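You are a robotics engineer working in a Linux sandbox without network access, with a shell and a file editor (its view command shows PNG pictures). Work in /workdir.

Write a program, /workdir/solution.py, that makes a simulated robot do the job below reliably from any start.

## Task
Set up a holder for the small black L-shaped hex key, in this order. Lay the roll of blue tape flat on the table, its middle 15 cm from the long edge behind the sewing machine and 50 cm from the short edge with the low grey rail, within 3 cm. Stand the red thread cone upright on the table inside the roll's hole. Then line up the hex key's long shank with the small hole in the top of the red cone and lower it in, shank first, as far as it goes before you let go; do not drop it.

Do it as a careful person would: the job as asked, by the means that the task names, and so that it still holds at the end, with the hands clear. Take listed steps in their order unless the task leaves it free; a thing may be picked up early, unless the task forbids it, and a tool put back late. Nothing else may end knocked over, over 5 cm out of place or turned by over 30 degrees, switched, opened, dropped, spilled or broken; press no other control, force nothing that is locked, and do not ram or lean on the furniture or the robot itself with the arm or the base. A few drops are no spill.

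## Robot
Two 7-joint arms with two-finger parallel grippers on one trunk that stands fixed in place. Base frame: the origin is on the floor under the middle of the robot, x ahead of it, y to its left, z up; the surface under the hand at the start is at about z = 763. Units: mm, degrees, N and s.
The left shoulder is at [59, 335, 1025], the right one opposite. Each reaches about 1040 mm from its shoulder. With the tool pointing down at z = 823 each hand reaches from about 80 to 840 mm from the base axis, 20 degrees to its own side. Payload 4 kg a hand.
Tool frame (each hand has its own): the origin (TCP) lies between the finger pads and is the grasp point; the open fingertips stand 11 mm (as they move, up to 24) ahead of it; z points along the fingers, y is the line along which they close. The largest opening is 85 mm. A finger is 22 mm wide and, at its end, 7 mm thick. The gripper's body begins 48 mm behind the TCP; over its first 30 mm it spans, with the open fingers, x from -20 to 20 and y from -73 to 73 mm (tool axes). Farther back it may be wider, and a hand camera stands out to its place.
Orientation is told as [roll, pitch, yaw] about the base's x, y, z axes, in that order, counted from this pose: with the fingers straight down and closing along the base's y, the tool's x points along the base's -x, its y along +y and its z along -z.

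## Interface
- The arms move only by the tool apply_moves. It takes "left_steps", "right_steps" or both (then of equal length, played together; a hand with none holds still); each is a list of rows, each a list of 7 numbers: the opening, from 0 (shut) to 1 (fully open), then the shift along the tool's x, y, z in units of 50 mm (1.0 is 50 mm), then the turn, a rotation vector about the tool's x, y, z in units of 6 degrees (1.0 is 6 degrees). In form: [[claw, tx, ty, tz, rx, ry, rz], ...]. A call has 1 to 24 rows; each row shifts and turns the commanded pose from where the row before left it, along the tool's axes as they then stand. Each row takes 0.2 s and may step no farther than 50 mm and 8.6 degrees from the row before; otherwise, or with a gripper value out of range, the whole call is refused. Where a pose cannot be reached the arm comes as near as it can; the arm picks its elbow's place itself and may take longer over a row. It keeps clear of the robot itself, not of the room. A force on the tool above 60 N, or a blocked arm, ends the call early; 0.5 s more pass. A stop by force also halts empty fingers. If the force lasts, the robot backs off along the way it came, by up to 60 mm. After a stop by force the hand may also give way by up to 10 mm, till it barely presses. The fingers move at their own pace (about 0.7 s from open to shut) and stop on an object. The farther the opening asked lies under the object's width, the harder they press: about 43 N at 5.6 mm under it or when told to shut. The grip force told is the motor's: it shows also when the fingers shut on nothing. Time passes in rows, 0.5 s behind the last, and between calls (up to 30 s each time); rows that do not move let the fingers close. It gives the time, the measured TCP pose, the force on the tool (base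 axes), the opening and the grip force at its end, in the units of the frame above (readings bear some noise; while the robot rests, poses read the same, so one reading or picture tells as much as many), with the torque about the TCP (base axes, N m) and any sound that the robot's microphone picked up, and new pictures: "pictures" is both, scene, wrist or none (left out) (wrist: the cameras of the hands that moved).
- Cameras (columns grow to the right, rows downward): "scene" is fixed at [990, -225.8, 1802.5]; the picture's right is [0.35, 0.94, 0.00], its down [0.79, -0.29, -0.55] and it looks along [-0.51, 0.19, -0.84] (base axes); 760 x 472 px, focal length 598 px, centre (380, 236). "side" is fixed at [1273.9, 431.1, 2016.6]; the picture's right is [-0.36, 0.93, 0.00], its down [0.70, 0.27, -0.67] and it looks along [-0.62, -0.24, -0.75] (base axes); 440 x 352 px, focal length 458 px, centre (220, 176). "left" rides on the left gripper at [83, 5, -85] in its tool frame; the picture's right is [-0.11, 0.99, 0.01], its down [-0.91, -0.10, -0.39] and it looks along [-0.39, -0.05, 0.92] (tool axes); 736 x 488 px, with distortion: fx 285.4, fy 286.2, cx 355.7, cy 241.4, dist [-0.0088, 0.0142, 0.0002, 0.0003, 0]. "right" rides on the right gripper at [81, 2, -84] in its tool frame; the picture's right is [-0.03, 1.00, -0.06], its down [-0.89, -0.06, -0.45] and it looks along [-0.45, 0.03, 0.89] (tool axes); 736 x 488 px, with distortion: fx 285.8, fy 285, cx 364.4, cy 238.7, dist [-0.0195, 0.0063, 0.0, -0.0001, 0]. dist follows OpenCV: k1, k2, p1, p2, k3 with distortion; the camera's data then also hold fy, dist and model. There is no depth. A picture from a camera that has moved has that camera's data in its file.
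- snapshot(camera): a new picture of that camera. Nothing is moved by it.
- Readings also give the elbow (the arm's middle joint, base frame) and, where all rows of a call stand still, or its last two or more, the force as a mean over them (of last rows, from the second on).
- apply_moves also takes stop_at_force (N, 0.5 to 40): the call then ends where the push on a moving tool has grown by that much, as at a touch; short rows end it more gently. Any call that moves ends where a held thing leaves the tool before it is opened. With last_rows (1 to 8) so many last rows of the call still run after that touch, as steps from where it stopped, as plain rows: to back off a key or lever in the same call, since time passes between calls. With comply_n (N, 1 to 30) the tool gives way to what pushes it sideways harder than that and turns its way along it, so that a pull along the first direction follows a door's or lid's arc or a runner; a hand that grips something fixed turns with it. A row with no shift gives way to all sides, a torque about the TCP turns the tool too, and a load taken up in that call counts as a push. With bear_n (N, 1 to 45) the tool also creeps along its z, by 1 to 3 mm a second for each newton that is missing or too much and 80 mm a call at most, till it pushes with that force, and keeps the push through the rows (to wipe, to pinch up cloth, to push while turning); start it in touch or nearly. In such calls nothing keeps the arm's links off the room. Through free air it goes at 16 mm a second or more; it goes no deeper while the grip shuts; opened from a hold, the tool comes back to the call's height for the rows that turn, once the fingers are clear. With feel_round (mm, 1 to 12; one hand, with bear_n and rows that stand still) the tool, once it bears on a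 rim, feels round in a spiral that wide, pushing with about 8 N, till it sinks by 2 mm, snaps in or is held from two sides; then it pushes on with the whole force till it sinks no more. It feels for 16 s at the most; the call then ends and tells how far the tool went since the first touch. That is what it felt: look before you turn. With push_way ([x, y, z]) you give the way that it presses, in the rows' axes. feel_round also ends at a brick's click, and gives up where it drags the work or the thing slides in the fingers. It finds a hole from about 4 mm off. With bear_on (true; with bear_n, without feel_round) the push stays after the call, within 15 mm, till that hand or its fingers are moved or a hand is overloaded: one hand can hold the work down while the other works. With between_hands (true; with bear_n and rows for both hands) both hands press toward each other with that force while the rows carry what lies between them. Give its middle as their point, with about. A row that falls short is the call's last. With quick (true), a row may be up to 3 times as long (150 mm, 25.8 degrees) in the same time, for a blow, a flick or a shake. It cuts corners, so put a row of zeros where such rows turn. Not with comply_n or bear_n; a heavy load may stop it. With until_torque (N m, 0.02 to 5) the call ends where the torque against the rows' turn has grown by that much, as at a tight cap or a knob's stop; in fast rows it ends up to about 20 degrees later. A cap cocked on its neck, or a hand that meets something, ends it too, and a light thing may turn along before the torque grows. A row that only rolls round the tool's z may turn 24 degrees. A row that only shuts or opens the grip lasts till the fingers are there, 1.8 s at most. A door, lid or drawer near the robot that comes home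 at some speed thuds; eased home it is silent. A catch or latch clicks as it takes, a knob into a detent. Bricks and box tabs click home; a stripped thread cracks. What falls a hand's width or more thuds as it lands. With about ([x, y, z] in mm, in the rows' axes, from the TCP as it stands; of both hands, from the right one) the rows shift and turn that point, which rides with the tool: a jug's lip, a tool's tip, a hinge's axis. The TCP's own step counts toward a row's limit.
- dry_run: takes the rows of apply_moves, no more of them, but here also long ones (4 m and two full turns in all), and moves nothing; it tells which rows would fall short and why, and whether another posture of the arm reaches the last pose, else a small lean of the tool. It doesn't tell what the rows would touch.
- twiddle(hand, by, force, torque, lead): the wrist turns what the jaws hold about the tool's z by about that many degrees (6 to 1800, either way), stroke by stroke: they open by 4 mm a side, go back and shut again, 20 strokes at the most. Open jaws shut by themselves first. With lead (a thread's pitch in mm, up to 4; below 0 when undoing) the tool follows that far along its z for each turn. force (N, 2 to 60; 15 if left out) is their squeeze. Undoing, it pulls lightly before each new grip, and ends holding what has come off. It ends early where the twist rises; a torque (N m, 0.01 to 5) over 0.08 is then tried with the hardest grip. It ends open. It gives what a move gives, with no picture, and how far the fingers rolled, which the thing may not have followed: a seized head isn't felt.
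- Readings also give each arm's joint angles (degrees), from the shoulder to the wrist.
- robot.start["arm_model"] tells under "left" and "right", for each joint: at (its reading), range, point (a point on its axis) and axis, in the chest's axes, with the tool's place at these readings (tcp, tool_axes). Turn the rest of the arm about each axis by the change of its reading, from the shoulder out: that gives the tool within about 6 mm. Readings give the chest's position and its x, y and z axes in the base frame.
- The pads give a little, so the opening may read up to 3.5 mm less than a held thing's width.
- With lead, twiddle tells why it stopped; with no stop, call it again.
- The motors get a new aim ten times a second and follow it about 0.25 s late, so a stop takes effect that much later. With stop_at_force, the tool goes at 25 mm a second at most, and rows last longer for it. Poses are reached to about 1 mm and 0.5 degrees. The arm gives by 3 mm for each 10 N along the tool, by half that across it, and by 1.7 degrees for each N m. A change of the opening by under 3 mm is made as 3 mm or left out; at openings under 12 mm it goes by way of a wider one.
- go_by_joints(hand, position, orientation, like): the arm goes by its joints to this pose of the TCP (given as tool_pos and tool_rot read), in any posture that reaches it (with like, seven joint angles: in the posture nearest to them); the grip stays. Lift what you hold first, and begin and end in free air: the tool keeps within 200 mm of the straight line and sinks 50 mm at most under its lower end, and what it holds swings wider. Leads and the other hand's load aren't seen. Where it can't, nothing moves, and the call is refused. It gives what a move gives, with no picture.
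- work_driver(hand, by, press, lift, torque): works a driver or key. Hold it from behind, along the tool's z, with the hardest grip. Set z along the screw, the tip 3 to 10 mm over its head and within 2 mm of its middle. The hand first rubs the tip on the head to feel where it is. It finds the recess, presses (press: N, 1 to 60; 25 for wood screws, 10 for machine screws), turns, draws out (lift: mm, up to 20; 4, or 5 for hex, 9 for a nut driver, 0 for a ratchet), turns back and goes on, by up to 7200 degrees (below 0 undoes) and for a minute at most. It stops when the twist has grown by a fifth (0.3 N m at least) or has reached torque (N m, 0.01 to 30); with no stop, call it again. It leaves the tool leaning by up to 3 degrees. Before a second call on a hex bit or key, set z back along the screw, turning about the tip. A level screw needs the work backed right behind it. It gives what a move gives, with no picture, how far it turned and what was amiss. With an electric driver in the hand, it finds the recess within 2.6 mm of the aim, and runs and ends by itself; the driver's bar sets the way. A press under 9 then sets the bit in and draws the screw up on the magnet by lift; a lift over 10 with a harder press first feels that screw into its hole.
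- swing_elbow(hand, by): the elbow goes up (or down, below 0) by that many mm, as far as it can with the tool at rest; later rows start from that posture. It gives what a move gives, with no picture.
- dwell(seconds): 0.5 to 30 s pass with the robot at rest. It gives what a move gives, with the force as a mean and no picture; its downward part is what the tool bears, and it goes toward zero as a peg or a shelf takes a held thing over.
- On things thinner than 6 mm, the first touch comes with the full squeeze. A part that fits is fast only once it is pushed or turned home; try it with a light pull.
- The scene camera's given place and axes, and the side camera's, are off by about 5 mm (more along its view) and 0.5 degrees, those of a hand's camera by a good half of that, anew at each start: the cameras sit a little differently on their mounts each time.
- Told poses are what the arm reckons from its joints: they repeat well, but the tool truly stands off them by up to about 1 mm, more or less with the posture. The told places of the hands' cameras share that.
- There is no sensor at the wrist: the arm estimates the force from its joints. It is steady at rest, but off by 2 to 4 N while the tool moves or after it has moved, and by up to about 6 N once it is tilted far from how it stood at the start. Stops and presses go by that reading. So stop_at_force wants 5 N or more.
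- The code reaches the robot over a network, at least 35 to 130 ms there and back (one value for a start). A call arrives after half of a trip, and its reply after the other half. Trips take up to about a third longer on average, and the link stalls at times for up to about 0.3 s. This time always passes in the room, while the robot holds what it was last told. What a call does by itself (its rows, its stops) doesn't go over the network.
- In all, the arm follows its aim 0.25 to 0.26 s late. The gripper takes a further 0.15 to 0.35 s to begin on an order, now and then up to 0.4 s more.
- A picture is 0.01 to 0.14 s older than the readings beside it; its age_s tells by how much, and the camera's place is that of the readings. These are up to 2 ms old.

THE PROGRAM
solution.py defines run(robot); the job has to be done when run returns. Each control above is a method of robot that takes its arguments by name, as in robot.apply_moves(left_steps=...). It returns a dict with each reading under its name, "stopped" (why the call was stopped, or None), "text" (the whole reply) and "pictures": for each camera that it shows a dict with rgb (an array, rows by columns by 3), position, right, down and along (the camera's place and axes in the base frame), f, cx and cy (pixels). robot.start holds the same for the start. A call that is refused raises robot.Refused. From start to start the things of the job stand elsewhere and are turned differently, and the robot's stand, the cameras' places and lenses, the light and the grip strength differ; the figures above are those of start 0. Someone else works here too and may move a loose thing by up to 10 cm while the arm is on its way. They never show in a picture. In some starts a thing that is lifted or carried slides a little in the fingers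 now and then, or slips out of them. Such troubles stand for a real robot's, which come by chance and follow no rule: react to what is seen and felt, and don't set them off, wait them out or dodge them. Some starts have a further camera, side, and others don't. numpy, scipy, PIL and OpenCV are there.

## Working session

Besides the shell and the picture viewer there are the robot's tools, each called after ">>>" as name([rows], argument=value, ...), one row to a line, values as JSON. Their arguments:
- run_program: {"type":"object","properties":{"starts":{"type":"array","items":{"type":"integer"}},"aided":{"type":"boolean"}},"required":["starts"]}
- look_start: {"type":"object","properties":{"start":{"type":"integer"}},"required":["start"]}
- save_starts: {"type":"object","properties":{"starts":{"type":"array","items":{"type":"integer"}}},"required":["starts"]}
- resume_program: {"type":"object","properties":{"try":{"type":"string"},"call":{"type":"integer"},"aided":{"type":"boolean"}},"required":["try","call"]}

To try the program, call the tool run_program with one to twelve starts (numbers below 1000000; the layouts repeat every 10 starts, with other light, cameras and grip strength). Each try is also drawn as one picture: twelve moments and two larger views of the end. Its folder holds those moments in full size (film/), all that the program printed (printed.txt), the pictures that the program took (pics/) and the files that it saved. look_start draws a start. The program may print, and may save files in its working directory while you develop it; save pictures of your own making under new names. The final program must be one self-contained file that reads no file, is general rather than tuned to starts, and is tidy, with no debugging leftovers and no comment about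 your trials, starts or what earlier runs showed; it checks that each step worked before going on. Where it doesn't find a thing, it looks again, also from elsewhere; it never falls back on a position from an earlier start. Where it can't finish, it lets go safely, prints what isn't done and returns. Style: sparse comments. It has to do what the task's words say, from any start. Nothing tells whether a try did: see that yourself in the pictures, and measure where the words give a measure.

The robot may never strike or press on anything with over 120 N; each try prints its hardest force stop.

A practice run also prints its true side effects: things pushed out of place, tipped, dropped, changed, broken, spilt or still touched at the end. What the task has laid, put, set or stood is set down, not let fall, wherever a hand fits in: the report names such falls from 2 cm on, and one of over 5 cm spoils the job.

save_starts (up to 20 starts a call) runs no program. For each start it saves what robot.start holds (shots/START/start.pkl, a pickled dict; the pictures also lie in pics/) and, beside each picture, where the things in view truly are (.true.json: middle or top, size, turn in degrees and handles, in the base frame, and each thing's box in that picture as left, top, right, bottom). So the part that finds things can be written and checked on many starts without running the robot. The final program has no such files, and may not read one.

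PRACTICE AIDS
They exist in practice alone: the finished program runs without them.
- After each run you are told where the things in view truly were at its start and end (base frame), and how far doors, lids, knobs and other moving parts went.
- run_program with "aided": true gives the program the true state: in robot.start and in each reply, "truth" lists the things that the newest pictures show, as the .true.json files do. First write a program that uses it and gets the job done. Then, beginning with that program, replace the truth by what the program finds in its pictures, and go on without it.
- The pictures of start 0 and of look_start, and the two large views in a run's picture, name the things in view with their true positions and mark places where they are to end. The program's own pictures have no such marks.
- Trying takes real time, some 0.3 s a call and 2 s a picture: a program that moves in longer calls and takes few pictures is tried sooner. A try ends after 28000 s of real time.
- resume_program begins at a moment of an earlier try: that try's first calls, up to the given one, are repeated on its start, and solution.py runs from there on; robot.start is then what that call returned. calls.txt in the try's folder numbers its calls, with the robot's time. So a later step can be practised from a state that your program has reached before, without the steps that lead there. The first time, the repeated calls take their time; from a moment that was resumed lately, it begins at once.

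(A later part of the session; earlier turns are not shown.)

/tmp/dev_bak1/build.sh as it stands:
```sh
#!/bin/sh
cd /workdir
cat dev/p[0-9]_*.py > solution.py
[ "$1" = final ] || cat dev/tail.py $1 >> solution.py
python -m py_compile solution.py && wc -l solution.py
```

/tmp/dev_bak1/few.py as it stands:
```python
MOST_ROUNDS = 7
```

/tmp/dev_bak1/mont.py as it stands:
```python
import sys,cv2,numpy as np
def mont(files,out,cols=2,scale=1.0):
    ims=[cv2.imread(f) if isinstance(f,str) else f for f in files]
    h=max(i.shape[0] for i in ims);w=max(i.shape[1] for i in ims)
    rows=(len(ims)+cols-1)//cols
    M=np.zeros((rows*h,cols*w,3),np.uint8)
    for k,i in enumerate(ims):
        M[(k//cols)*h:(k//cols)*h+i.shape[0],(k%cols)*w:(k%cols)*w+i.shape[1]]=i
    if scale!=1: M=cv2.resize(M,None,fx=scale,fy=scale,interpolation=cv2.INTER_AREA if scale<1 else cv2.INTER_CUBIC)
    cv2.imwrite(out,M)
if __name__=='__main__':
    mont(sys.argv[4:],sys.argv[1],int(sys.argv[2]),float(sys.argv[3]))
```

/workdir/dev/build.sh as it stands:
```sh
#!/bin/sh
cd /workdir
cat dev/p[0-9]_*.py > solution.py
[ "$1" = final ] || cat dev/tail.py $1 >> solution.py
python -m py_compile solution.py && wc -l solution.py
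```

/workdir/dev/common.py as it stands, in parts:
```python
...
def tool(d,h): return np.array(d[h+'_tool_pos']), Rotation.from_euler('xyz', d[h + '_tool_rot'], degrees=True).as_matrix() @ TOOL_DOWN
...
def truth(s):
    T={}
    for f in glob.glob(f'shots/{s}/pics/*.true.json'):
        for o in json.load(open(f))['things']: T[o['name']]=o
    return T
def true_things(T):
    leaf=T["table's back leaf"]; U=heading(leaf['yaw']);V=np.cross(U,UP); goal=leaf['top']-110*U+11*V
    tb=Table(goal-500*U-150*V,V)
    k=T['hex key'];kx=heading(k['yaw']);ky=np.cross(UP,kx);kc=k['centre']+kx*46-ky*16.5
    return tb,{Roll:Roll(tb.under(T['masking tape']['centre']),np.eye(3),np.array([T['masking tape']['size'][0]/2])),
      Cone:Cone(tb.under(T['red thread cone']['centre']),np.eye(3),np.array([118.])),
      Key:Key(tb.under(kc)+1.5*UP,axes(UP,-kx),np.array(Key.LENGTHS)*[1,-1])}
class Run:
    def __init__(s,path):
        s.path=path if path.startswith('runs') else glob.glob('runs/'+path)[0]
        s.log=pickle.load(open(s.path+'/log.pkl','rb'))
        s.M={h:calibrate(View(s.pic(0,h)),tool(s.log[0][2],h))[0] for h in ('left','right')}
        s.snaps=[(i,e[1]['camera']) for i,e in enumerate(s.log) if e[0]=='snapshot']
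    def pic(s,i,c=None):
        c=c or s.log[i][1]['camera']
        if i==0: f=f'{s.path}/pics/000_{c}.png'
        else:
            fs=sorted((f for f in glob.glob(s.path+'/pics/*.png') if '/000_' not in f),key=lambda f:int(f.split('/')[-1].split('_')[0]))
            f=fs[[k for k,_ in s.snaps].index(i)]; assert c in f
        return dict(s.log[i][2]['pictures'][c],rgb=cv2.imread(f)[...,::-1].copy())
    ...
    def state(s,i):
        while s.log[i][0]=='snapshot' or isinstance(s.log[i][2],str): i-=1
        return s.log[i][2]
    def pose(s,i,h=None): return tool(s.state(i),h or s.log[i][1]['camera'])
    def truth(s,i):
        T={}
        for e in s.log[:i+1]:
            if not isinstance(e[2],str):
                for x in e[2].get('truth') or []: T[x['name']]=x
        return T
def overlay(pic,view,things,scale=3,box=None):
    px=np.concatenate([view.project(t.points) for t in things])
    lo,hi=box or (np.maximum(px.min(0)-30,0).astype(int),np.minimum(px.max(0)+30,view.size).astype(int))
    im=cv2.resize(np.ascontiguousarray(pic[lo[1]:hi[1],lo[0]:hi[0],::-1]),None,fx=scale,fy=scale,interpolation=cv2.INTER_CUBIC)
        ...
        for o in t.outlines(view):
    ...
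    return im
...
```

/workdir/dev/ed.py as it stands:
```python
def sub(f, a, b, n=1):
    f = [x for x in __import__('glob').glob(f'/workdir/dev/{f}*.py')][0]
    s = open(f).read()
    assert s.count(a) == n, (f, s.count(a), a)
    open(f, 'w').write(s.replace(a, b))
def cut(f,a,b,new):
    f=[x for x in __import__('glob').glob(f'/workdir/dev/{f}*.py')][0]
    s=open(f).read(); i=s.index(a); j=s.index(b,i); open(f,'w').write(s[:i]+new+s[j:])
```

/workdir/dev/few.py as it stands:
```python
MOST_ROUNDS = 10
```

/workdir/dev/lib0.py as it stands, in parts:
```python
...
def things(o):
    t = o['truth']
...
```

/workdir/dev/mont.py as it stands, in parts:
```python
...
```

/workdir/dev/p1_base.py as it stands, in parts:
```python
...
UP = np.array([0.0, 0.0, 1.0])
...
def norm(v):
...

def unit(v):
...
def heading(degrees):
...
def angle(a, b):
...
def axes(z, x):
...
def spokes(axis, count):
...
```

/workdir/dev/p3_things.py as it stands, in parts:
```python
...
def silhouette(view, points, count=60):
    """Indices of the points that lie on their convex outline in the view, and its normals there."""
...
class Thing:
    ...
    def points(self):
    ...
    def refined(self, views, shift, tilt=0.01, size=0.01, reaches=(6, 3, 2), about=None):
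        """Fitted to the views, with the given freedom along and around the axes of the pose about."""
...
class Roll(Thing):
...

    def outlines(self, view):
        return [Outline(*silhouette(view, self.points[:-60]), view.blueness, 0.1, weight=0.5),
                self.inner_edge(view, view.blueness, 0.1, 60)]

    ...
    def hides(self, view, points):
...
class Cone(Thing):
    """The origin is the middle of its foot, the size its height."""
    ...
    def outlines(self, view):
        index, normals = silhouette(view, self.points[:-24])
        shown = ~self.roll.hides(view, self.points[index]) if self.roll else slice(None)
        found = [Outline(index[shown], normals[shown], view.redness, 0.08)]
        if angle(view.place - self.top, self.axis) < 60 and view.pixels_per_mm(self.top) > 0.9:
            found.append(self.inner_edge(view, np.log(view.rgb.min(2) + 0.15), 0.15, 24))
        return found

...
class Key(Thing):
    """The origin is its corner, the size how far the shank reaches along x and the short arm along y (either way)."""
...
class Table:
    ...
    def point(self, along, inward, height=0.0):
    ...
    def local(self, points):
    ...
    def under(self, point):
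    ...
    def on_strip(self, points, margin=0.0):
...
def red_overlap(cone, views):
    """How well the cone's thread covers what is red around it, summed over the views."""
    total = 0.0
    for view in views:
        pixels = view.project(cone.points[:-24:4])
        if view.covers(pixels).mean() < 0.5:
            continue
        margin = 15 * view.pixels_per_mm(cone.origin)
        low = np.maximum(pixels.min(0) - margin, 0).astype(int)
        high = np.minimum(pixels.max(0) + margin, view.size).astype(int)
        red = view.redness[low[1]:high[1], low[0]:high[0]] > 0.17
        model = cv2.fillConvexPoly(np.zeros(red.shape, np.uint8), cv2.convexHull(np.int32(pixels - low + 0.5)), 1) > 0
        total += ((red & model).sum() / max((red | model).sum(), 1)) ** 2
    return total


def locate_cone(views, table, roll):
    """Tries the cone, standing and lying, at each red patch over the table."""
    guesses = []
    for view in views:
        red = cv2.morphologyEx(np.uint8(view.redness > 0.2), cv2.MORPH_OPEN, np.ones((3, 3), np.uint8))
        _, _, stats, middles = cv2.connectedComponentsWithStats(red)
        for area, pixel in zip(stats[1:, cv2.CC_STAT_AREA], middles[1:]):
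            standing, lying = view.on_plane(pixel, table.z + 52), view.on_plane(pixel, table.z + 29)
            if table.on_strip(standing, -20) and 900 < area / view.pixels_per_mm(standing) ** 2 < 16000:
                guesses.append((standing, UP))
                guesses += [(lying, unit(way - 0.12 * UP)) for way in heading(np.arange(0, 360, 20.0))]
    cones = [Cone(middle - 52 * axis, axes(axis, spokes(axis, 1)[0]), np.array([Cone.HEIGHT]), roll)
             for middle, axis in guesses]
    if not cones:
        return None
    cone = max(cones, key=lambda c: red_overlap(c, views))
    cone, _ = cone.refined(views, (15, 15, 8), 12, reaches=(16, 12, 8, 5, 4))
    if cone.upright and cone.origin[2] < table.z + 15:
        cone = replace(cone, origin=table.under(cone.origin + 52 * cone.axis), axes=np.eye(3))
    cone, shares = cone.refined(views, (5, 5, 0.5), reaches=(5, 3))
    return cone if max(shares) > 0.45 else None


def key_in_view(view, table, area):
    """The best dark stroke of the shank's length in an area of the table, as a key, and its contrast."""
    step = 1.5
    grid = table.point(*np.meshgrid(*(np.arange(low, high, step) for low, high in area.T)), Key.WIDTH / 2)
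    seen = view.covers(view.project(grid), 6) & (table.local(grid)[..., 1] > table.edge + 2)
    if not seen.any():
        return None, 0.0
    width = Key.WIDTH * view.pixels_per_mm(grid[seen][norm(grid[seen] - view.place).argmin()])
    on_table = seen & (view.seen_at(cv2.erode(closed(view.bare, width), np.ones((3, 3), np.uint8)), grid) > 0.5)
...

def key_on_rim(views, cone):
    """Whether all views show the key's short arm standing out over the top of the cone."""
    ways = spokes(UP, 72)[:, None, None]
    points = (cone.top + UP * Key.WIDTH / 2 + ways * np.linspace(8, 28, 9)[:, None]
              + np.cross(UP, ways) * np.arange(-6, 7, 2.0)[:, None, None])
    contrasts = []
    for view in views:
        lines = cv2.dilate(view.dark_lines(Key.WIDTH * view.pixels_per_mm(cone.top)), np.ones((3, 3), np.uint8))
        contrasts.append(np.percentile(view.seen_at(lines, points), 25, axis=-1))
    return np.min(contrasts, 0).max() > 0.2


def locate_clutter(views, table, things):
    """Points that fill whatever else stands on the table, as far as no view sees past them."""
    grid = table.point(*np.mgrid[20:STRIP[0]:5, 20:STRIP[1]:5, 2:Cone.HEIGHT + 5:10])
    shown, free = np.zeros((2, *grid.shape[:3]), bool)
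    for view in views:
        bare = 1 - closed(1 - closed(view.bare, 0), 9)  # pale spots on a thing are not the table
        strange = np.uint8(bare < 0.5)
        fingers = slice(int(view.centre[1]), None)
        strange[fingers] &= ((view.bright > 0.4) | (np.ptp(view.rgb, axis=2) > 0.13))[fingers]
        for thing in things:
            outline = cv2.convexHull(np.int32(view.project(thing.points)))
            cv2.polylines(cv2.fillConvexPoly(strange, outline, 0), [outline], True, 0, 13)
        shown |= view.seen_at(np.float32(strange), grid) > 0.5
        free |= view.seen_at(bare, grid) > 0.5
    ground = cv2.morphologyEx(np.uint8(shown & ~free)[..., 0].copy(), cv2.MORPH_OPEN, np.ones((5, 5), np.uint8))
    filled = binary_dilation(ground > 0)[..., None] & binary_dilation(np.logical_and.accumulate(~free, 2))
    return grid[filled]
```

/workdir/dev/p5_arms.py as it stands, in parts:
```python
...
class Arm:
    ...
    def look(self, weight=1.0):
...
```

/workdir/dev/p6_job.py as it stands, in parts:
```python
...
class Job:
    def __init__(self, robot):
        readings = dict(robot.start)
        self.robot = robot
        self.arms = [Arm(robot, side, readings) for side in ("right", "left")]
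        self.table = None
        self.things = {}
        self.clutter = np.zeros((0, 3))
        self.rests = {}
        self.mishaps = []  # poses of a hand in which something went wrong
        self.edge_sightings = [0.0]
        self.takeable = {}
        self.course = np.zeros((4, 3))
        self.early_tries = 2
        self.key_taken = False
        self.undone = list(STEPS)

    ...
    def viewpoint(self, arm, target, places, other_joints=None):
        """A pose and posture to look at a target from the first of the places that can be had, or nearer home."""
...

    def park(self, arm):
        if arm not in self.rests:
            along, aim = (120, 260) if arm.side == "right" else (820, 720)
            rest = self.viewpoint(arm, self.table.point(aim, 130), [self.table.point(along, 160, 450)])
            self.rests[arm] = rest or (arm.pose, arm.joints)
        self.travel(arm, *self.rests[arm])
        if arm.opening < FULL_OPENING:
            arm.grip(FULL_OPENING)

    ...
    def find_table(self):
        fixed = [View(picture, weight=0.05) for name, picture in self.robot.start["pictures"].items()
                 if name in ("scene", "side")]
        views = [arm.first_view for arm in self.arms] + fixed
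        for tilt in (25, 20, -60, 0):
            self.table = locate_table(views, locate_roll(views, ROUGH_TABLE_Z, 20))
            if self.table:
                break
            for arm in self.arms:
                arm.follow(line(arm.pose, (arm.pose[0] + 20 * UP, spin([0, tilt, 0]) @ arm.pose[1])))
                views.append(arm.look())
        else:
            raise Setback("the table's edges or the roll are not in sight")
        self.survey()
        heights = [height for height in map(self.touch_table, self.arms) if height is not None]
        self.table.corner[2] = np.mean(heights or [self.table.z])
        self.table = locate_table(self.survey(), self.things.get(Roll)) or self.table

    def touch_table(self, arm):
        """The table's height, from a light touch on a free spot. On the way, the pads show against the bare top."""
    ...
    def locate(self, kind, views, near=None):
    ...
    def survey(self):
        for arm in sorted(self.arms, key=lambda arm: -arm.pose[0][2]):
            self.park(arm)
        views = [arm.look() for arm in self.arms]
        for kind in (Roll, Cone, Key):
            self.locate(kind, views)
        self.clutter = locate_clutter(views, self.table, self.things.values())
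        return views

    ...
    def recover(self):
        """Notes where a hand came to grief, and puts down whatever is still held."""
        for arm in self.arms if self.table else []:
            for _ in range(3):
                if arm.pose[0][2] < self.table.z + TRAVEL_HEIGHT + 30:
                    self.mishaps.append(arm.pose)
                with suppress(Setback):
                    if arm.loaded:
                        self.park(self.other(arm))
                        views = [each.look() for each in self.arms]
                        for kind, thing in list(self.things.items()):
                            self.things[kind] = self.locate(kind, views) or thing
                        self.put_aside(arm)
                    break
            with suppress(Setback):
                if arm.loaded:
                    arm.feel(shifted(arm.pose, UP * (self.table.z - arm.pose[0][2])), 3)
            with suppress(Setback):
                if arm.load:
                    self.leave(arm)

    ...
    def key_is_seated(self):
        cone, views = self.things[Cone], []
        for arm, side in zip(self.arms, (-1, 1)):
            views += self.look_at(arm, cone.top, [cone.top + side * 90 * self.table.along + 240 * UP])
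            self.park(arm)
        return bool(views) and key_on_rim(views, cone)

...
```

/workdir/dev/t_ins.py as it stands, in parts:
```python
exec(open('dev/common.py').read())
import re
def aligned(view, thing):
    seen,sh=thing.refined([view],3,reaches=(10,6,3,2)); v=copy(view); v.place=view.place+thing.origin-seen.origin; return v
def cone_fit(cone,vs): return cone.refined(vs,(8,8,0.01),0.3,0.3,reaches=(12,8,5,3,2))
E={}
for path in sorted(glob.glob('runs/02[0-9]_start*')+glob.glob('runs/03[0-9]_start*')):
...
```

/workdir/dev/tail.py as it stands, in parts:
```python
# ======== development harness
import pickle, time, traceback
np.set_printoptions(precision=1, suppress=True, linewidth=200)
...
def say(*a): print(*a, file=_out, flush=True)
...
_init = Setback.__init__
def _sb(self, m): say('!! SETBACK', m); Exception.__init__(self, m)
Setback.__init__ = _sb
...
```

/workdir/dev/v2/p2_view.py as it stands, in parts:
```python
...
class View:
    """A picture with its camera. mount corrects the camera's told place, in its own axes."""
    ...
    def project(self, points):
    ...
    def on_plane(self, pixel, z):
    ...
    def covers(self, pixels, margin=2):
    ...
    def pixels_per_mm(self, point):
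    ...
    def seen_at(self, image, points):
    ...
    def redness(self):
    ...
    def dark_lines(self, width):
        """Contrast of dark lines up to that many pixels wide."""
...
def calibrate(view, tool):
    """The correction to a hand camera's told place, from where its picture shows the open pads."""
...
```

View /tmp/m.png

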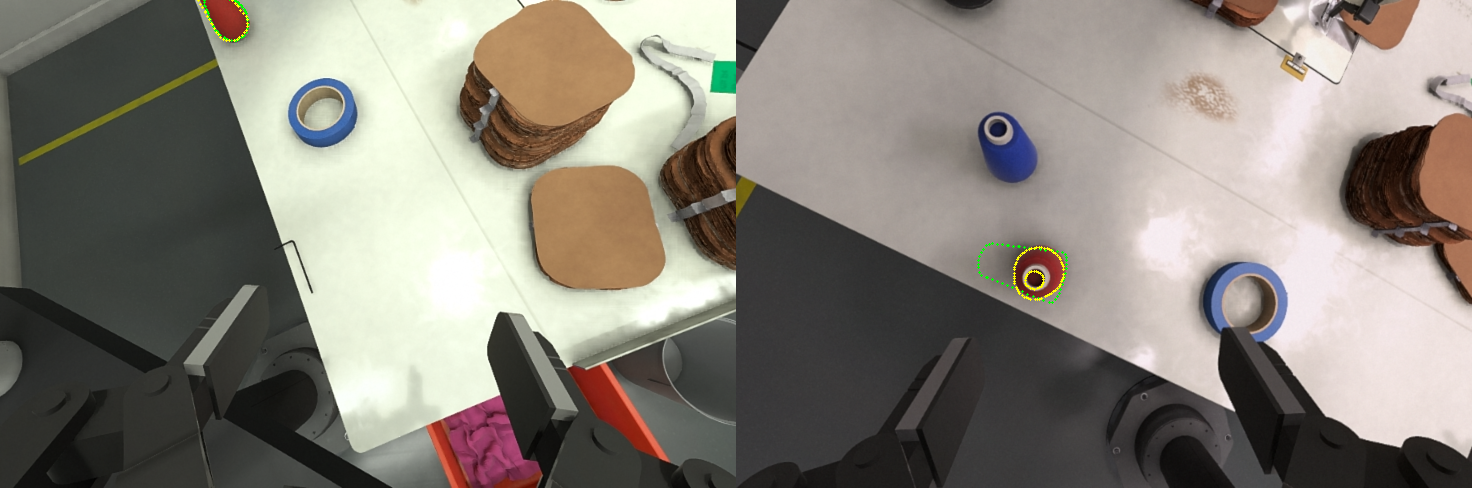

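```bash
cd /workdir && cat > dev/t_cone.py <<'E'
exec(open('dev/common.py').read())
res={'ok':0,'wrong':0,'none':0}
for path in sorted(glob.glob('runs/02[0-9]_start*')+glob.glob('runs/03*_start*'))[int(sys.argv[1])::2]:
    try: r=Run(path)
    except Exception: continue
    for (i,c),(j,d) in zip(r.snaps,r.snaps[1:]):
        T=r.truth(j)
        if j!=i+1 or c!='right' or 'hex key' not in T or r.pose(i)[0][2]<1050 or r.pose(j)[0][2]<1050: continue
        tb,th=true_things(T); V=[r.view(i),r.view(j)]; t=T['red thread cone']
        for vs,tag in ((V,'both'),(V[1:],'left')):
            k=locate_cone(vs,tb,th[Roll])
            o='none' if k is None else 'ok' if norm((k.origin+k.top)/2-t['centre'])<16 and abs(angle(k.axis,UP)-t['tilt'])<15 else 'wrong'
            res[o]+=1
            if o!='ok': print(path[5:],i,tag,o,t['tilt'],tb.local(np.array(t['centre'])).round(),k and angle(k.axis,UP).round())
print(res)
E
cat > /tmp/e.py <<'E'
exec(open('dev/ed.py').read())
sub('p3', """        if view.covers(pixels).mean() < 0.5:
            continue""", """        shown = view.covers(pixels).mean()
        if shown < 0.1:
            continue""")
sub('p3', "total += ((red & model).sum() / max((red | model).sum(), 1)) ** 2", "total += shown * max((red & model).sum() / max((red | model).sum(), 1) - 0.5, -0.15)")
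cut('p3', "    guesses = []\n", "def key_in_view", '''    standing, lying = [], []
    for view in views:
        red = cv2.morphologyEx(np.uint8(view.redness > 0.2), cv2.MORPH_OPEN, np.ones((3, 3), np.uint8))
        _, _, stats, middles = cv2.connectedComponentsWithStats(red)
        for area, pixel in zip(stats[1:, cv2.CC_STAT_AREA], middles[1:]):
            high, low = view.on_plane(pixel, table.z + 52), view.on_plane(pixel, table.z + 29)
            if table.on_strip(high, -20) and 900 < area / view.pixels_per_mm(high) ** 2 < 16000:
                standing.append((high, UP))
                lying += [(low, unit(way - 0.12 * UP)) for way in spokes(UP, 18)]
    found = []
    for guesses in filter(None, (standing, lying)):
        cones = [Cone(middle - 52 * axis, axes(axis, spokes(axis, 1)[0]), np.array([Cone.HEIGHT]), roll)
                 for middle, axis in guesses]
        cone = max(cones, key=lambda cone: red_overlap(cone, views))
        cone, _ = cone.refined(views, (15, 15, 8), 12, reaches=(16, 12, 8, 5, 4))
        if cone.upright and cone.origin[2] < table.z + 15:
            cone = replace(cone, origin=table.under(cone.origin + 52 * cone.axis), axes=np.eye(3))
        cone, shares = cone.refined(views, (5, 5, 0.5), reaches=(5, 3))
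        if max(shares) > 0.45 and cone.points[:, 2].min() > table.z - 20:
            found.append(cone)
    return max(found, key=lambda cone: red_overlap(cone, views), default=None)


''')
sub('p6', """            rest = self.viewpoint(arm, self.table.point(aim, 130), [self.table.point(along, 160, 450)])""",
"""            place = self.table.point(along, 160, 450) + 60 * min(self.setbacks, 1) * heading(137.0 * self.setbacks)
            rest = self.viewpoint(arm, self.table.point(aim, 130), [place])""")
sub('p6', """    def park(self, arm):
""", """    def park(self, arm):
        \"\"\"Takes the hand to where it overlooks its half of the table: a slightly new place after each setback.\"\"\"
""")
sub('p6', """        self.rests = {}
""", """        self.rests = {}
        self.setbacks = 0
""")
sub('p6', """        for arm in self.arms if self.table else []:
            for _ in range(3):
                if arm.pose""", """        self.setbacks += 1
        self.rests.clear()
        self.takeable.clear()
        for arm in self.arms if self.table else []:
            for _ in range(3):
                if arm.pose""")
sub('tail', "def _sb(self, m): say('!! SETBACK', m);", "def _sb(self, m): say('!! SETBACK' if 'cone is no longer' not in m or sys._getframe(1).f_locals.get('least_share', 1) > 0.2 else ' (no hole)', m);")
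sub('tail', "import pickle, time, traceback", "import pickle, sys, time, traceback")
E
python /tmp/e.py; (OMP_NUM_THREADS=1 python dev/t_cone.py 0 > /tmp/k0 2>&1 & OMP_NUM_THREADS=1 python dev/t_cone.py 1 > /tmp/k1 2>&1; wait); tail -n 12 /tmp/k0 /tmp/k1
```

```text
==> /tmp/k0 <==
029_start105 110 left wrong 0 [499. 144.  59.] 93.0
029_start105 157 left wrong 0 [499. 144.  59.] 101.0
029_start105 278 left wrong 0 [499. 144.  59.] 96.0
029_start109 135 left wrong 0 [500. 148.  60.] 98.0
029_start109 170 left wrong 0 [500. 148.  60.] 96.0
029_start114 191 left wrong 0 [504. 148.  59.] 98.0
029_start114 226 left wrong 0 [504. 148.  59.] 91.0
030_start107 131 left wrong 0 [503. 148.  59.] 98.0
030_start107 167 left wrong 0 [503. 148.  59.] 101.0
030_start126 132 left wrong 0 [504. 148.  59.] 101.0
030_start126 168 left wrong 0 [504. 148.  59.] 100.0
{'ok': 183, 'wrong': 29, 'none': 2}

==> /tmp/k1 <==
028_start24 184 left wrong 0 [499. 149.  59.] 100.0
028_start24 218 left wrong 0 [499. 149.  59.] 100.0
029_start103 127 left wrong 0 [504. 148.  59.] 99.0
029_start103 183 left wrong 0 [504. 148.  59.] 99.0
029_start107 135 left wrong 0 [503. 147.  59.] 101.0
029_start107 182 left wrong 0 [503. 147.  59.] 101.0
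029_start107 283 left wrong 0 [503. 147.  59.] 98.0
030_start120 148 left wrong 0 [498. 145.  59.] 97.0
030_start120 181 left wrong 0 [498. 145.  59.] 96.0
030_start122 163 left wrong 0 [496. 148.  59.] 98.0
030_start122 196 left wrong 0 [496. 148.  59.] 98.0
{'ok': 206, 'wrong': 44, 'none': 2}
```

```bash
cd /workdir && cat > /tmp/e.py <<'E'
exec(open('dev/ed.py').read())
sub('p3', """        shown = ~self.roll.hides(view, self.points[index]) if self.roll else slice(None)
""", """        shown = self.shown(view, self.points[index])
""")
sub('p3', """    def outlines(self, view):
        index, normals = silhouette(view, self.points[:-24])""", """    def shown(self, view, points):
        return ~self.roll.hides(view, points) if self.roll else slice(None)

    def outlines(self, view):
        index, normals = silhouette(view, self.points[:-24])""")
sub('p3', """    total = 0.0
    for view in views:
        pixels = view.project(cone.points[:-24:4])
        shown = view.covers(pixels).mean()
        if shown < 0.1:
            continue""", """    total, thread = 0.0, cone.points[:-24:4]
    for view in views:
        pixels = view.project(thread[cone.shown(view, thread)])
        shown = view.covers(pixels).sum() / max(len(pixels), 1)
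        if shown < 0.1:
            continue""")
sub('p3', "return max(found, key=lambda cone: red_overlap(cone, views), default=None)", "return max(found, key=lambda cone: red_overlap(cone, views) + 0.05 * cone.upright, default=None)")
E
python /tmp/e.py; (OMP_NUM_THREADS=1 python dev/t_cone.py 0 > /tmp/k0 2>&1 & OMP_NUM_THREADS=1 python dev/t_cone.py 1 > /tmp/k1 2>&1; wait); tail -n 12 /tmp/k0 /tmp/k1
```

```text
==> /tmp/k0 <==
020_start11 245 left wrong 0 [505. 147.  59.] 101.0
020_start11 336 left wrong 0 [505. 147.  59.] 101.0
026_start26 3 both wrong 0 [704. 228.  59.] 97.0
028_start21 137 left none 0 [504. 145.  59.] None
028_start21 173 left none 0 [504. 145.  59.] None
{'ok': 209, 'wrong': 3, 'none': 2}

==> /tmp/k1 <==
026_start21 187 left none 0 [503. 150.  59.] None
026_start21 223 left none 0 [503. 150.  59.] None
{'ok': 250, 'wrong': 0, 'none': 2}
```

```bash
cd /workdir && cat > /tmp/a.py <<'E'
exec(open('dev/common.py').read())
ims=[]
for name,I in (('020_start11',(246,)),('026_start26',(3,4))):
    r=Run(name); V=[r.view(i) for i in I]; tb,th=true_things(r.truth(I[-1])); t=replace(th[Cone],roll=th[Roll])
    c=locate_cone(V,tb,th[Roll]); print([round(red_overlap(x,[v]),2) for x in (c,t) for v in V], c.refined(V,1)[1], t.refined(V,3)[1], tb.local(c.origin))
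    for i,v in zip(I,V):
        m=v.project(t.points).mean(0).astype(int); lo=np.clip(m-60,0,v.size-120)
        ims.append(overlay(r.pic(i)['rgb'],v,[c,t],3,(lo,lo+120)))
cv2.imwrite('/tmp/m.png',np.hstack(ims))
E
OMP_NUM_THREADS=1 python /tmp/a.py
```

```text
[np.float64(0.18), np.float64(0.08)] [np.float64(0.5348837209302325)] [np.float64(0.6)] [547.46 136.91  37.67]
[np.float64(0.27), np.float64(-0.15), np.float64(0.19), np.float64(-0.04)] [np.float64(0.6), np.float64(0.08333333333333333)] [np.float64(0.11666666666666667), np.float64(0.8)] [803.14 252.46  33.82]
```

View /tmp/m.png

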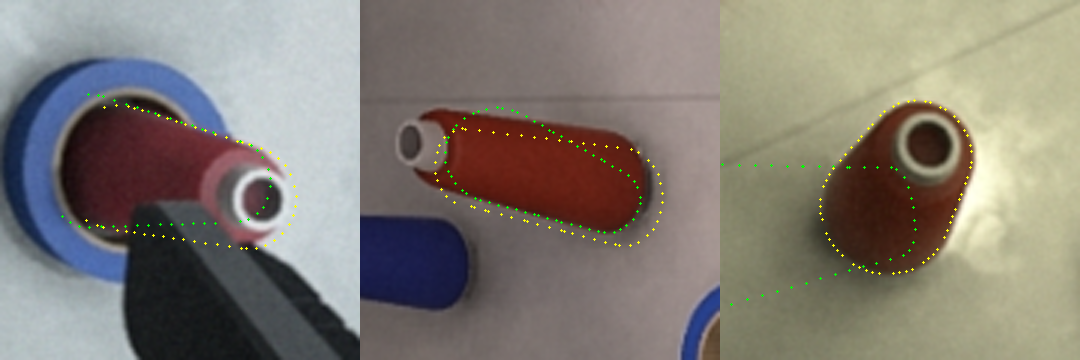

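```bash
cd /workdir && cat > /tmp/e.py <<'E'
exec(open('dev/ed.py').read())
sub('p3', "            found.append(cone)\n", "            found[cone] = red_overlap(cone, views) + sum(shares) + 0.15 * cone.upright\n")
sub('p3', """    found = []
    for guesses in""", """    found = {}
    for guesses in""")
sub('p3', "return max(found, key=lambda cone: red_overlap(cone, views) + 0.05 * cone.upright, default=None)", "return max(found, key=found.get, default=None)")
E
python /tmp/e.py; cat > /tmp/a.py <<'E'
exec(open('dev/common.py').read())
out=[]
for path in sorted(glob.glob('runs/02[0-9]_start*')+glob.glob('runs/03*_start*')):
    try: r=Run(path)
    except Exception: continue
    for i,c in r.snaps[:2]:
        T=r.truth(i+1)
        if 'hex key' not in T: continue
        tb,th=true_things(T); v=r.view(i); px=v.project(th[Cone].points[:-24:4])
        if v.covers(px).mean()<0.9: continue
        m=cv2.fillConvexPoly(np.zeros(v.redness.shape,np.uint8),cv2.convexHull(np.int32(px)),1)>0
        b=v.seen_at(v.redness,np.array([T['brown patch']['centre']])) if 'brown patch' in T else [0]
        out.append((round(float(np.percentile(v.redness[m],60)),2),path[5:],c,round(float(b[0]),2)))
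out.sort(); print(out[:8],out[-2:],max(o[3] for o in out))
E
(OMP_NUM_THREADS=1 python dev/t_cone.py 0 > /tmp/k0 2>&1 & OMP_NUM_THREADS=1 python /tmp/a.py; wait); cat /tmp/k0
```

```text
[(0.19, '026_start26', 'left', 0.0), (0.24, '026_start22', 'left', 0.0), (0.25, '020_start16', 'left', 0.0), (0.25, '021_start16', 'left', 0.0), (0.25, '029_start105', 'left', 0.06), (0.25, '029_start109', 'left', 0.0), (0.25, '030_start105', 'left', 0.06), (0.26, '028_start16', 'left', 0.0)] [(0.5, '030_start126', 'right', 0.0), (0.51, '030_start120', 'right', 0.06)] 0.11
026_start26 3 both wrong 0 [704. 228.  59.] 97.0
028_start21 137 left none 0 [504. 145.  59.] None
028_start21 173 left none 0 [504. 145.  59.] None
{'ok': 211, 'wrong': 1, 'none': 2}
```

```bash
cd /workdir && cat > /tmp/e.py <<'E'
exec(open('dev/ed.py').read())
sub('p3', "view.redness > 0.2)", "view.redness > 0.17)")
sub('p3', "high[0]] > 0.17", "high[0]] > 0.14")
E
python /tmp/e.py; (OMP_NUM_THREADS=1 python dev/t_cone.py 0 > /tmp/k0 2>&1 & OMP_NUM_THREADS=1 python dev/t_cone.py 1 > /tmp/k1 2>&1; wait); tail -n 12 /tmp/k0 /tmp/k1; dev/build.sh dev/few.py
```

```text
==> /tmp/k0 <==
026_start26 3 both wrong 0 [704. 228.  59.] 15.0
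026_start26 128 both wrong 0 [705. 227.  59.] 17.0
026_start26 190 both wrong 0 [493. 146.  59.] 0.0
028_start21 137 left none 0 [504. 145.  59.] None
028_start21 173 left none 0 [504. 145.  59.] None
{'ok': 209, 'wrong': 3, 'none': 2}

==> /tmp/k1 <==
026_start21 187 left none 0 [503. 150.  59.] None
026_start21 223 left none 0 [503. 150.  59.] None
{'ok': 250, 'wrong': 0, 'none': 2}
1868 solution.py
```

```bash
cd /workdir && python - <<'E'
s=open('dev/common.py').read()
s=s.replace("""        s.M={h:calibrate(View(s.pic(0,h)),tool(s.log[0][2],h))[0] for h in ('left','right')}
""","""        import re
        L=[l for l in open(s.path+'/dev.txt') if l.startswith(' touch')]
        if len(L)==2: s.M={l.split()[1]:np.array(re.findall(r'\\[([^]]*)\\]',l)[0].split(),float) for l in L}
        else: s.M={h:calibrate(View(s.pic(0,h)),tool(s.log[0][2],h))[0] for h in ('left','right')}
""")
open('dev/common.py','w').write(s)
E
grep "^ touch" runs/026_start26/dev.txt; grep "goal ERR" runs/026_start26/dev.txt;  grep "^ touch" runs/02[89]*/dev.txt runs/03*/dev.txt | awk '{print $NF}' | sort | head -8 | cut -c1-4 | tr '\n' ' '; OMP_NUM_THREADS=1 python dev/t_cone.py 0
```

```text
goal ERR [-3.6 -6.4 -0.2] [(array([  0.8,  -5.2, -14.6]), np.float64(0.6410256410256411)), (array([-1.2, -0.2, -4.5]), np.float64(0.9487179487179487))]
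0.68 0.76 0.84 0.88 0.89 0.89 0.91 0.91 026_start26 3 both wrong 0 [704. 228.  59.] 15.0
026_start26 128 both wrong 0 [705. 227.  59.] 17.0
026_start26 190 both wrong 0 [493. 146.  59.] 0.0
028_start21 137 left none 0 [504. 145.  59.] None
028_start21 173 left none 0 [504. 145.  59.] None
{'ok': 209, 'wrong': 3, 'none': 2}
```

>>> run_program(starts=[121,138,134,133], aided=true)

```text
start 121: the program ran to its end; ended at 259 s after 158 calls; force stops 0; side effects: none; picture: runs/031_start121/film.png
truly, at the start (base frame, mm): masking tape middle [706.0, -33.0, 765.0], turned -5.0 degrees; table's back leaf top [739.0, 37.0, 752.0], turned 45.0 degrees; red thread cone middle [803.0, 217.0, 811.0], turned 128.0 degrees; hex key middle [413.0, -147.0, 753.0], turned 124.0 degrees
truly, at the end (base frame, mm): masking tape middle [669.0, -45.0, 765.0], turned -5.0 degrees; table's back leaf top [739.0, 37.0, 752.0], turned 45.0 degrees; red thread cone middle [668.0, -45.0, 811.0], turned 128.0 degrees; hex key middle [664.0, -21.0, 826.0], turned -81.0 degrees; blue thread cone middle [957.0, 207.0, 811.0], turned 86.0 degrees; brown patch middle [597.0, -480.0, 768.0], its own corners [[553.0, -556.0, 768.0], [680.0, -509.0, 768.0], [641.0, -403.0, 768.0], [513.0, -451.0, 768.0]], 100% lying open; brown patch middle [597.0, -482.0, 767.0], its own corners [[557.0, -560.0, 767.0], [681.0, -507.0, 767.0], [629.0, -401.0, 767.0], [512.0, -457.0, 767.0]], 100% lying open; brown patch middle [746.0, -357.0, 856.0], its own corners [[749.0, -446.0, 856.0], [832.0, -338.0, 856.0], [743.0, -269.0, 856.0], [660.0, -377.0, 856.0]], 100% lying open; tied bundle of patches middle [599.0, -483.0, 759.0], turned 17.0 degrees; brown patch middle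 [746.0, -359.0, 854.0], its own corners [[750.0, -445.0, 853.0], [834.0, -347.0, 854.0], [751.0, -271.0, 854.0], [659.0, -370.0, 854.0]], 100% lying open; brown patch middle [747.0, -360.0, 855.0], its own corners [[739.0, -448.0, 855.0], [834.0, -360.0, 855.0], [756.0, -272.0, 855.0], [660.0, -368.0, 855.0]], 100% lying open; tied bundle of patches middle [744.0, -357.0, 837.0], turned 46.0 degrees
truly, parts that move: foot lifter lever turns from 0 (shut) to 80 (open) degrees: 80 at the start, 80 to 80 on the way, 80 at the end; foot pressure knob turns from -180 (shut) to 180 (open) degrees: 0 at the start, 0 to 0 on the way, 0 at the end; thread take-up lever turns from -2 (shut) to 58 (open) degrees: 0 at the start, 0 to 0 on the way, 0 at the end; presser foot slides from 0 (shut) to 12 (open) mm: 12 at the start, 12 to 12 on the way, 12 at the end
The holder is set up, with the key in it.

start 138: the program ran to its end; ended at 430 s after 234 calls; force stops 0; side effects: none; picture: runs/031_start138/film.png
truly, at the start (base frame, mm): masking tape middle [370.0, 212.0, 764.0], turned 72.0 degrees; table's back leaf top [388.0, 94.0, 752.0], turned 88.0 degrees; red thread cone middle [390.0, 89.0, 811.0], turned -96.0 degrees; hex key middle [350.0, -187.0, 753.0], turned -61.0 degrees; brown patch middle [657.0, -193.0, 860.0], its own corners [[720.0, -255.0, 859.0], [707.0, -120.0, 859.0], [595.0, -130.0, 860.0], [607.0, -265.0, 860.0]], 100% lying open; brown patch middle [657.0, -193.0, 857.0], its own corners [[717.0, -255.0, 857.0], [714.0, -126.0, 857.0], [602.0, -125.0, 857.0], [600.0, -260.0, 857.0]], 100% lying open; brown patch middle [660.0, -193.0, 858.0], its own corners [[713.0, -263.0, 858.0], [724.0, -134.0, 858.0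], [607.0, -122.0, 858.0], [601.0, -258.0, 858.0]], 100% lying open; tied bundle of patches middle [658.0, -193.0, 840.0], turned 89.0 degrees; tied bundle of patches middle [661.0, -191.0, 806.0], turned 90.0 degrees; blue thread cone middle [426.0, 343.0, 811.0], turned 78.0 degrees; tied bundle of patches middle [660.0, -189.0, 771.0], turned 90.0 degrees
truly, at the end (base frame, mm): masking tape middle [392.0, -15.0, 764.0], turned 73.0 degrees; table's back leaf top [388.0, 94.0, 752.0], turned 88.0 degrees; red thread cone middle [393.0, -14.0, 811.0], turned -96.0 degrees; hex key middle [371.0, -14.0, 826.0], turned 0.0 degrees; blue thread cone middle [426.0, 343.0, 811.0], turned 78.0 degrees; brown thread cone middle [619.0, 514.0, 838.0], turned 88.0 degrees; brown patch middle [633.0, -383.0, 770.0], its own corners [[653.0, -469.0, 770.0], [714.0, -348.0, 770.0], [614.0, -297.0, 770.0], [552.0, -418.0, 770.0]], 100% lying open; brown patch middle [635.0, -384.0, 769.0], its own corners [[658.0, -469.0, 769.0], [714.0, -346.0, 769.0], [604.0, -303.0, 769.0], [555.0, -423.0, 769.0]], 100% lying open; tied bundle of patches middle [637.0, -384.0, 760.0], turned 60.0 degrees
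truly, parts that move: foot lifter lever turns from 0 (shut) to 80 (open) degrees: 80 at the start, 80 to 80 on the way, 80 at the end; presser foot slides from 0 (shut) to 12 (open) mm: 12 at the start, 12 to 12 on the way, 12 at the end; bobbin slide plate slides from 0 (shut) to 50 (open) mm: 0 at the start, 0 to 0 on the way, 0 at the end; foot pressure knob turns from -180 (shut) to 180 (open) degrees: 0 at the start, 0 to 0 on the way, 0 at the end; winder latch turns from 0 (shut) to 22 (open) degrees: 0 at the start, 0 to 0 on the way, 0 at the end
Setback: the hex key is nowhere to be seen
Setback: the hex key is nowhere to be seen
The holder is set up, with the key in it.

start 134: the program ran to its end; ended at 337 s after 180 calls; force stops 0; side effects: none; picture: runs/031_start134/film.png
truly, at the start (base frame, mm): masking tape middle [293.0, -53.0, 770.0], turned -156.0 degrees; table's back leaf top [357.0, 28.0, 758.0], turned 87.0 degrees; red thread cone middle [294.0, 283.0, 817.0], turned -136.0 degrees; hex key middle [468.0, -277.0, 760.0], turned 127.0 degrees; brown patch middle [628.0, -258.0, 863.0], its own corners [[690.0, -321.0, 863.0], [679.0, -186.0, 863.0], [567.0, -196.0, 863.0], [578.0, -331.0, 863.0]], 100% lying open; brown patch middle [630.0, -259.0, 860.0], its own corners [[691.0, -321.0, 860.0], [686.0, -192.0, 860.0], [574.0, -191.0, 860.0], [573.0, -327.0, 860.0]], 100% lying open; brown patch middle [631.0, -259.0, 861.0], its own corners [[684.0, -330.0, 861.0], [696.0, -201.0, 861.0], [578.0, -189.0, 861.0], [572.0, -324.0, 861.0]], 100% lying open; blue thread cone middle [407.0, 281.0, 817.0], turned 90.0 degrees; tied bundle of patches middle [627.0, -259.0, 844.0], turned 88.0 degrees; tied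 bundle of patches middle [629.0, -257.0, 812.0], turned 90.0 degrees; tied bundle of patches middle [628.0, -256.0, 777.0], turned 90.0 degrees; foot pressure knob middle [815.0, -36.0, 1030.0], turned to 0.0 degrees (shut -180.0, open 180.0); foot lifter lever middle [758.0, -23.0, 873.0], turned to 80.0 degrees (shut 0.0, open 80.0); brown thread cone middle [588.0, 448.0, 844.0], turned 87.0 degrees; winder latch middle [837.0, 186.0, 1020.0], turned to 0.0 degrees (shut 0.0, open 22.0)
truly, at the end (base frame, mm): masking tape middle [359.0, -81.0, 770.0], turned -155.0 degrees; table's back leaf top [357.0, 28.0, 758.0], turned 87.0 degrees; red thread cone middle [360.0, -81.0, 817.0], turned -136.0 degrees; hex key middle [382.0, -91.0, 833.0], turned 155.0 degrees; blue thread cone middle [407.0, 281.0, 817.0], turned 90.0 degrees; brown thread cone middle [588.0, 448.0, 844.0], turned 87.0 degrees
truly, parts that move: foot pressure knob turns from -180 (shut) to 180 (open) degrees: 0 at the start, 0 to 0 on the way, 0 at the end; foot lifter lever turns from 0 (shut) to 80 (open) degrees: 80 at the start, 80 to 80 on the way, 80 at the end; winder latch turns from 0 (shut) to 22 (open) degrees: 0 at the start, 0 to 0 on the way, 0 at the end
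The holder is set up, with the key in it.

start 133: the program ran to its end; ended at 254 s after 160 calls; force stops 0; side effects: none; picture: runs/031_start133/film.png
truly, at the start (base frame, mm): masking tape middle [733.0, 197.0, 770.0], turned 108.0 degrees; table's back leaf top [621.0, 147.0, 758.0], turned 92.0 degrees; red thread cone middle [532.0, 157.0, 817.0], turned 130.0 degrees; hex key middle [581.0, -180.0, 760.0], turned -29.0 degrees
truly, at the end (base frame, mm): masking tape middle [631.0, 40.0, 770.0], turned 109.0 degrees; table's back leaf top [621.0, 147.0, 758.0], turned 92.0 degrees; red thread cone middle [630.0, 42.0, 817.0], turned 132.0 degrees; hex key middle [607.0, 40.0, 833.0], turned 5.0 degrees; blue thread cone middle [653.0, 409.0, 817.0], turned 129.0 degrees; brown thread cone middle [817.0, 584.0, 844.0], turned 92.0 degrees; brown patch middle [905.0, -308.0, 776.0], its own corners [[931.0, -392.0, 776.0], [983.0, -267.0, 776.0], [878.0, -224.0, 776.0], [827.0, -350.0, 776.0]], 100% lying open; brown patch middle [906.0, -310.0, 775.0], its own corners [[937.0, -392.0, 775.0], [982.0, -264.0, 775.0], [869.0, -231.0, 775.0], [830.0, -355.0, 775.0]], 100% lying open
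truly, parts that move: foot lifter lever turns from 0 (shut) to 80 (open) degrees: 80 at the start, 80 to 80 on the way, 80 at the end; foot pressure knob turns from -180 (shut) to 180 (open) degrees: 0 at the start, 0 to 0 on the way, 0 at the end; winder latch turns from 0 (shut) to 22 (open) degrees: 0 at the start, 0 to 0 on the way, 0 at the end; presser foot slides from 0 (shut) to 12 (open) mm: 12 at the start, 12 to 12 on the way, 12 at the end; bobbin slide plate slides from 0 (shut) to 50 (open) mm: 0 at the start, 0 to 0 on the way, 0 at the end
The holder is set up, with the key in it.
```

```bash
cd /workdir && dev/sum.sh 031 | cut -c1-600
```

```text
--- 031_start121 r z752.1 s0.92 l z751.5 s0.99  goal ERR [-0.4  3.6 -0.6] cpu 13.4
lay_roll;e -3.0 U273 V-0.9 a-79.3; FALSE;e -3.0 U230 V30.6 a-79.7; FALSE;e -3.8 U230 V31.2 a-79.5;sw;e -2.4 U267 V79.0 a0.3;sw;e -2.3 U268 V19.3 a-0.3;lay_roll;pick_up;stand_cone;pick_up;insert_key;e -4.2 U270 V21.0 a-0.5;pick_up;lower_key; seated True;
--- 031_start133 r z758.3 s0.96 l z758.5 s0.94  goal ERR [-5.   2.   0.8] cpu 13.9
lay_roll;e -2.2 U245 V120.9 a121.1;sw;e -1.4 U294 V122.3 a60.8;sw;e -2.1 U316 V86.6 a0.1;sw;e -2.1 U318 V17.1 a0.2;lay_roll;pick_up;stand_cone;pick_up;insert_key;e -2.0 U318 V18.0 a0.1;pick_up;lower_key; seated True;
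--- 031_start134 r z758.7 s0.94 l z758.5 s0.95  goal ERR [-4.7  2.2  0.2] cpu 22.5
lay_roll;e -3.6 U353 V251.9 a-39.3;sw;e -1.5 U323 V212.9 a-39.9;sw;e -1.6 U333 V249.1 a9.6;sw;e -2.7 U361 V74.7 a9.3;sw;e -2.7 U362 V18.4 a-0.6;lay_roll;pick_up;stand_cone;pick_up;insert_key;e -1.9 U362 V19.6 a-0.7;pick_up;lower_key; seated True;
--- 031_start138 r z752.7 s0.91 l z751.7 s0.86  goal ERR [-3.   1.4 -0.5] cpu 32.4
lay_roll;e -3.9 U342 V76.2 a148.6;sw;e -3.4 U395 V96.8 a74.6;sw;e -3.4 U424 V57.1 a-1.2;sw;e -3.3 U429 V19.0 a-1.0;lay_roll;e -3.4 U424 V21.3 a-1.4;sw;e -3.4 U429 V18.7 a-1.0;lay_roll;pick_up;stand_cone;pick_up;insert_key;e -4.0 U429 V19.0 a-1.1;pick_up;lower_key; seated False;!! SETBACK the hex key is nowhere to be seen; seated False;!! SETBACK the hex key is nowhere to be seen; seated True;
```

```bash
cd /workdir && cat > dev/t_seat.py <<'E'
exec(open('dev/common.py').read())
ims=[]; vals=[]
def score(views,cone):
    ways = spokes(UP, 72)[:, None, None]
    points = (cone.top + UP * Key.WIDTH / 2 + ways * np.linspace(8, 28, 9)[:, None] + np.cross(UP, ways) * np.arange(-6, 7, 2.0)[:, None, None])
    C=[]
    for view in views:
        lines = cv2.dilate(view.dark_lines(Key.WIDTH * view.pixels_per_mm(cone.top)), np.ones((3, 3), np.uint8))
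        C.append(np.percentile(view.seen_at(lines, points), 25, axis=-1))
    return np.min(C,0).max().round(2),[c.max().round(2) for c in C],np.min(np.max(C,2),0).max().round(2)
for path in sorted(glob.glob('runs/02[89]_start*')+glob.glob('runs/03*_start*')):
    r=Run(path); low=[]
    for i,c in r.snaps:
        T=r.truth(i); k=T.get('hex key')
        if k and 60<k['centre'][2]-T["table's back leaf"]['top'][2]<85 and r.state(i)[c+'_grip_width']>80:
            tb,th=true_things(T); v=r.view(i)
            if v.place[2]<tb.z+400: low.append((i,v))
    for (i,a),(j,b) in zip(low[::2],low[1::2]):
        s=score([a,b],th[Cone]); vals.append((float(s[0]),path[5:],i,[float(x) for x in s[1]],float(s[2])))
        if '138' in path and len(ims)<4:
            for n,v in ((i,a),(j,b)):
                m=v.project(th[Cone].top).astype(int); ims.append(overlay(r.pic(n)['rgb'],v,[th[Cone]],3,(m-60,m+60)))
for v in sorted(vals)[:9]: print(v[1:3],np.round([v[0],*v[3],v[4]],2))
cv2.imwrite('/tmp/m.png',np.hstack(ims))
E
OMP_NUM_THREADS=1 python dev/t_seat.py
```

```text
('031_start138', 188) [0. 0. 0. 0.]
('031_start138', 193) [0. 0. 0. 0.]
('031_start138', 217) [0. 0. 0. 0.]
('031_start138', 222) [0. 0. 0. 0.]
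('031_start138', 183) [0.08 0.66 0.16 0.09]
('031_start138', 212) [0.09 0.66 0.11 0.09]
('031_start138', 201) [0.19 0.19 0.47 0.19]
('031_start138', 172) [0.2  0.2  0.47 0.2 ]
('029_start107', 357) [0.21 0.21 0.48 0.21]
```

View /tmp/m.png

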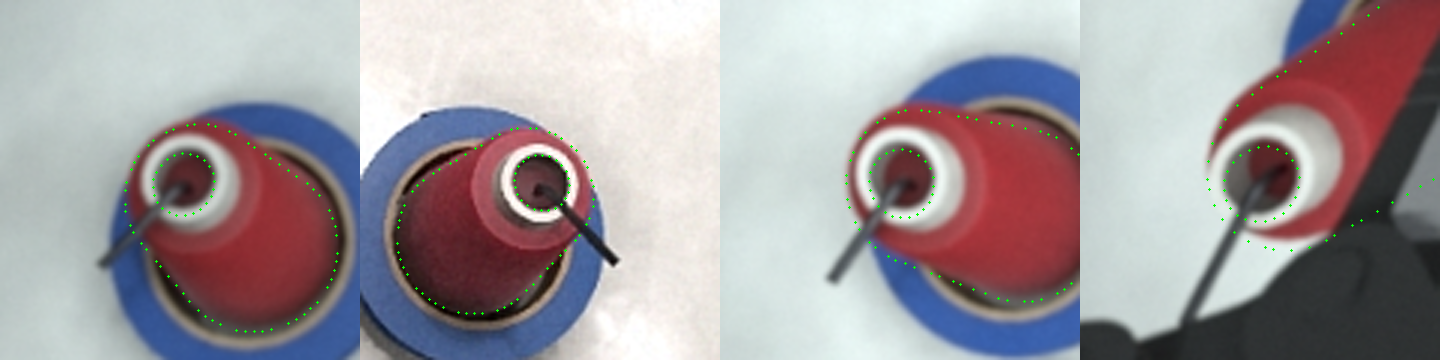

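```bash
cd /workdir && python - <<'E'
s=open('dev/t_seat.py').read()
s=s[:s.index("for path in")]+'''
neg=[];pos=[]
for path in sorted(glob.glob('runs/02[689]_start*')+glob.glob('runs/03*_start*')):
    r=Run(path)
    for i,c in r.snaps:
        T=r.truth(i); k=T.get('hex key')
        if not k or T['red thread cone']['tilt']>3: continue
        tb,th=true_things(T); p=np.array(r.log[i][2]['pictures'][c]['position']); d=p-th[Cone].top
        if not(180<norm(d)<330 and angle(d,UP)<42 and angle(-d,np.array(r.log[i][2]['pictures'][c]['along']))<12): continue
        v=r.view(i); s=float(score([v],th[Cone])[0])
        (pos if 60<k['centre'][2]-tb.z<85 else neg if k['centre'][2]-tb.z<40 else []).append(round(s,2))
print(sorted(neg)[::-1][:15],len(neg)); print(sorted(pos)[:20],len(pos))
'''
open('/tmp/a.py','w').write(s)
E
OMP_NUM_THREADS=1 python /tmp/a.py
```

```text
[0.21, 0.21, 0.19, 0.18, 0.17, 0.17, 0.15, 0.15, 0.14, 0.14, 0.14, 0.14, 0.14, 0.13, 0.13] 61
[0.19, 0.2, 0.21, 0.21, 0.21, 0.22, 0.27, 0.28, 0.29, 0.29, 0.29, 0.3, 0.31, 0.34, 0.34, 0.36, 0.36, 0.38, 0.38, 0.38] 49
```

```bash
cd /workdir && python - <<'E'
s=open('/tmp/a.py').read()
s=s.replace("neg=[];pos=[]",'''def score(views,cone):
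    view=views[0]
    cone, _ = cone.refined([view], (5, 5, 0.01), reaches=(8, 5, 3, 2))
    rim = view.seen_at(view.rgb.min(2), cone.top + spokes(UP, 72) * np.linspace(9.5, 12.5, 5)[:, None, None]).max(0)
    return [rim.min()/np.median(rim)]
neg=[];pos=[]''').replace("score([v],th[Cone])","score([v],replace(th[Cone],roll=th[Roll]))").replace("sorted(neg)[::-1]","sorted(neg)").replace("sorted(pos)[:20]","sorted(pos)[::-1][:12]")
open('/tmp/b.py','w').write(s)
E
OMP_NUM_THREADS=1 python /tmp/b.py
```

```text
[0.82, 0.88, 0.91, 0.91, 0.92, 0.93, 0.93, 0.93, 0.93, 0.94, 0.94, 0.94, 0.94, 0.94, 0.94] 61
[0.53, 0.51, 0.48, 0.45, 0.44, 0.42, 0.42, 0.41, 0.4, 0.39, 0.37, 0.37] 49
```

```bash
cd /workdir && cat > /tmp/e.py <<'E'
exec(open('dev/ed.py').read())
cut('p3', "def key_on_rim(", "def locate_clutter(", '''def key_on_rim(view, cone):
    """Whether the key's short arm shows dark across the white rim of the cone's hole."""
    cone, shares = cone.refined([view], (5, 5, 0.01), reaches=(8, 5, 3, 2))
    rim = view.seen_at(view.rgb.min(2), cone.top + spokes(UP, 72) * np.linspace(9.5, 12.5, 5)[:, None, None]).max(0)
    return shares[0] > 0.4 and rim.min() < 0.68 * np.median(rim)


''')
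sub('p6', "return bool(views) and key_on_rim(views, cone)", "return bool(views) and all(key_on_rim(view, cone) for view in views)")
sub('p6', """        views = [arm.look() for arm in self.arms]
        for kind in (Roll, Cone, Key):
            self.locate(kind, views)
""", """        views, seen = [arm.look() for arm in self.arms], self.things.get(Key)
        *_, key = [self.locate(kind, views) for kind in (Roll, Cone, Key)]
        if key and seen and norm(key.points - seen.points).max() < 7:
            self.things[Key] = seen  # a look from close by tells more
""")
sub('p6', """self.things.get(Roll)) or self.table
""", """self.things.get(Roll)) or self.table
        self.things.clear()
""")
E
python /tmp/e.py; dev/build.sh dev/few.py
```

```text
1865 solution.py
```

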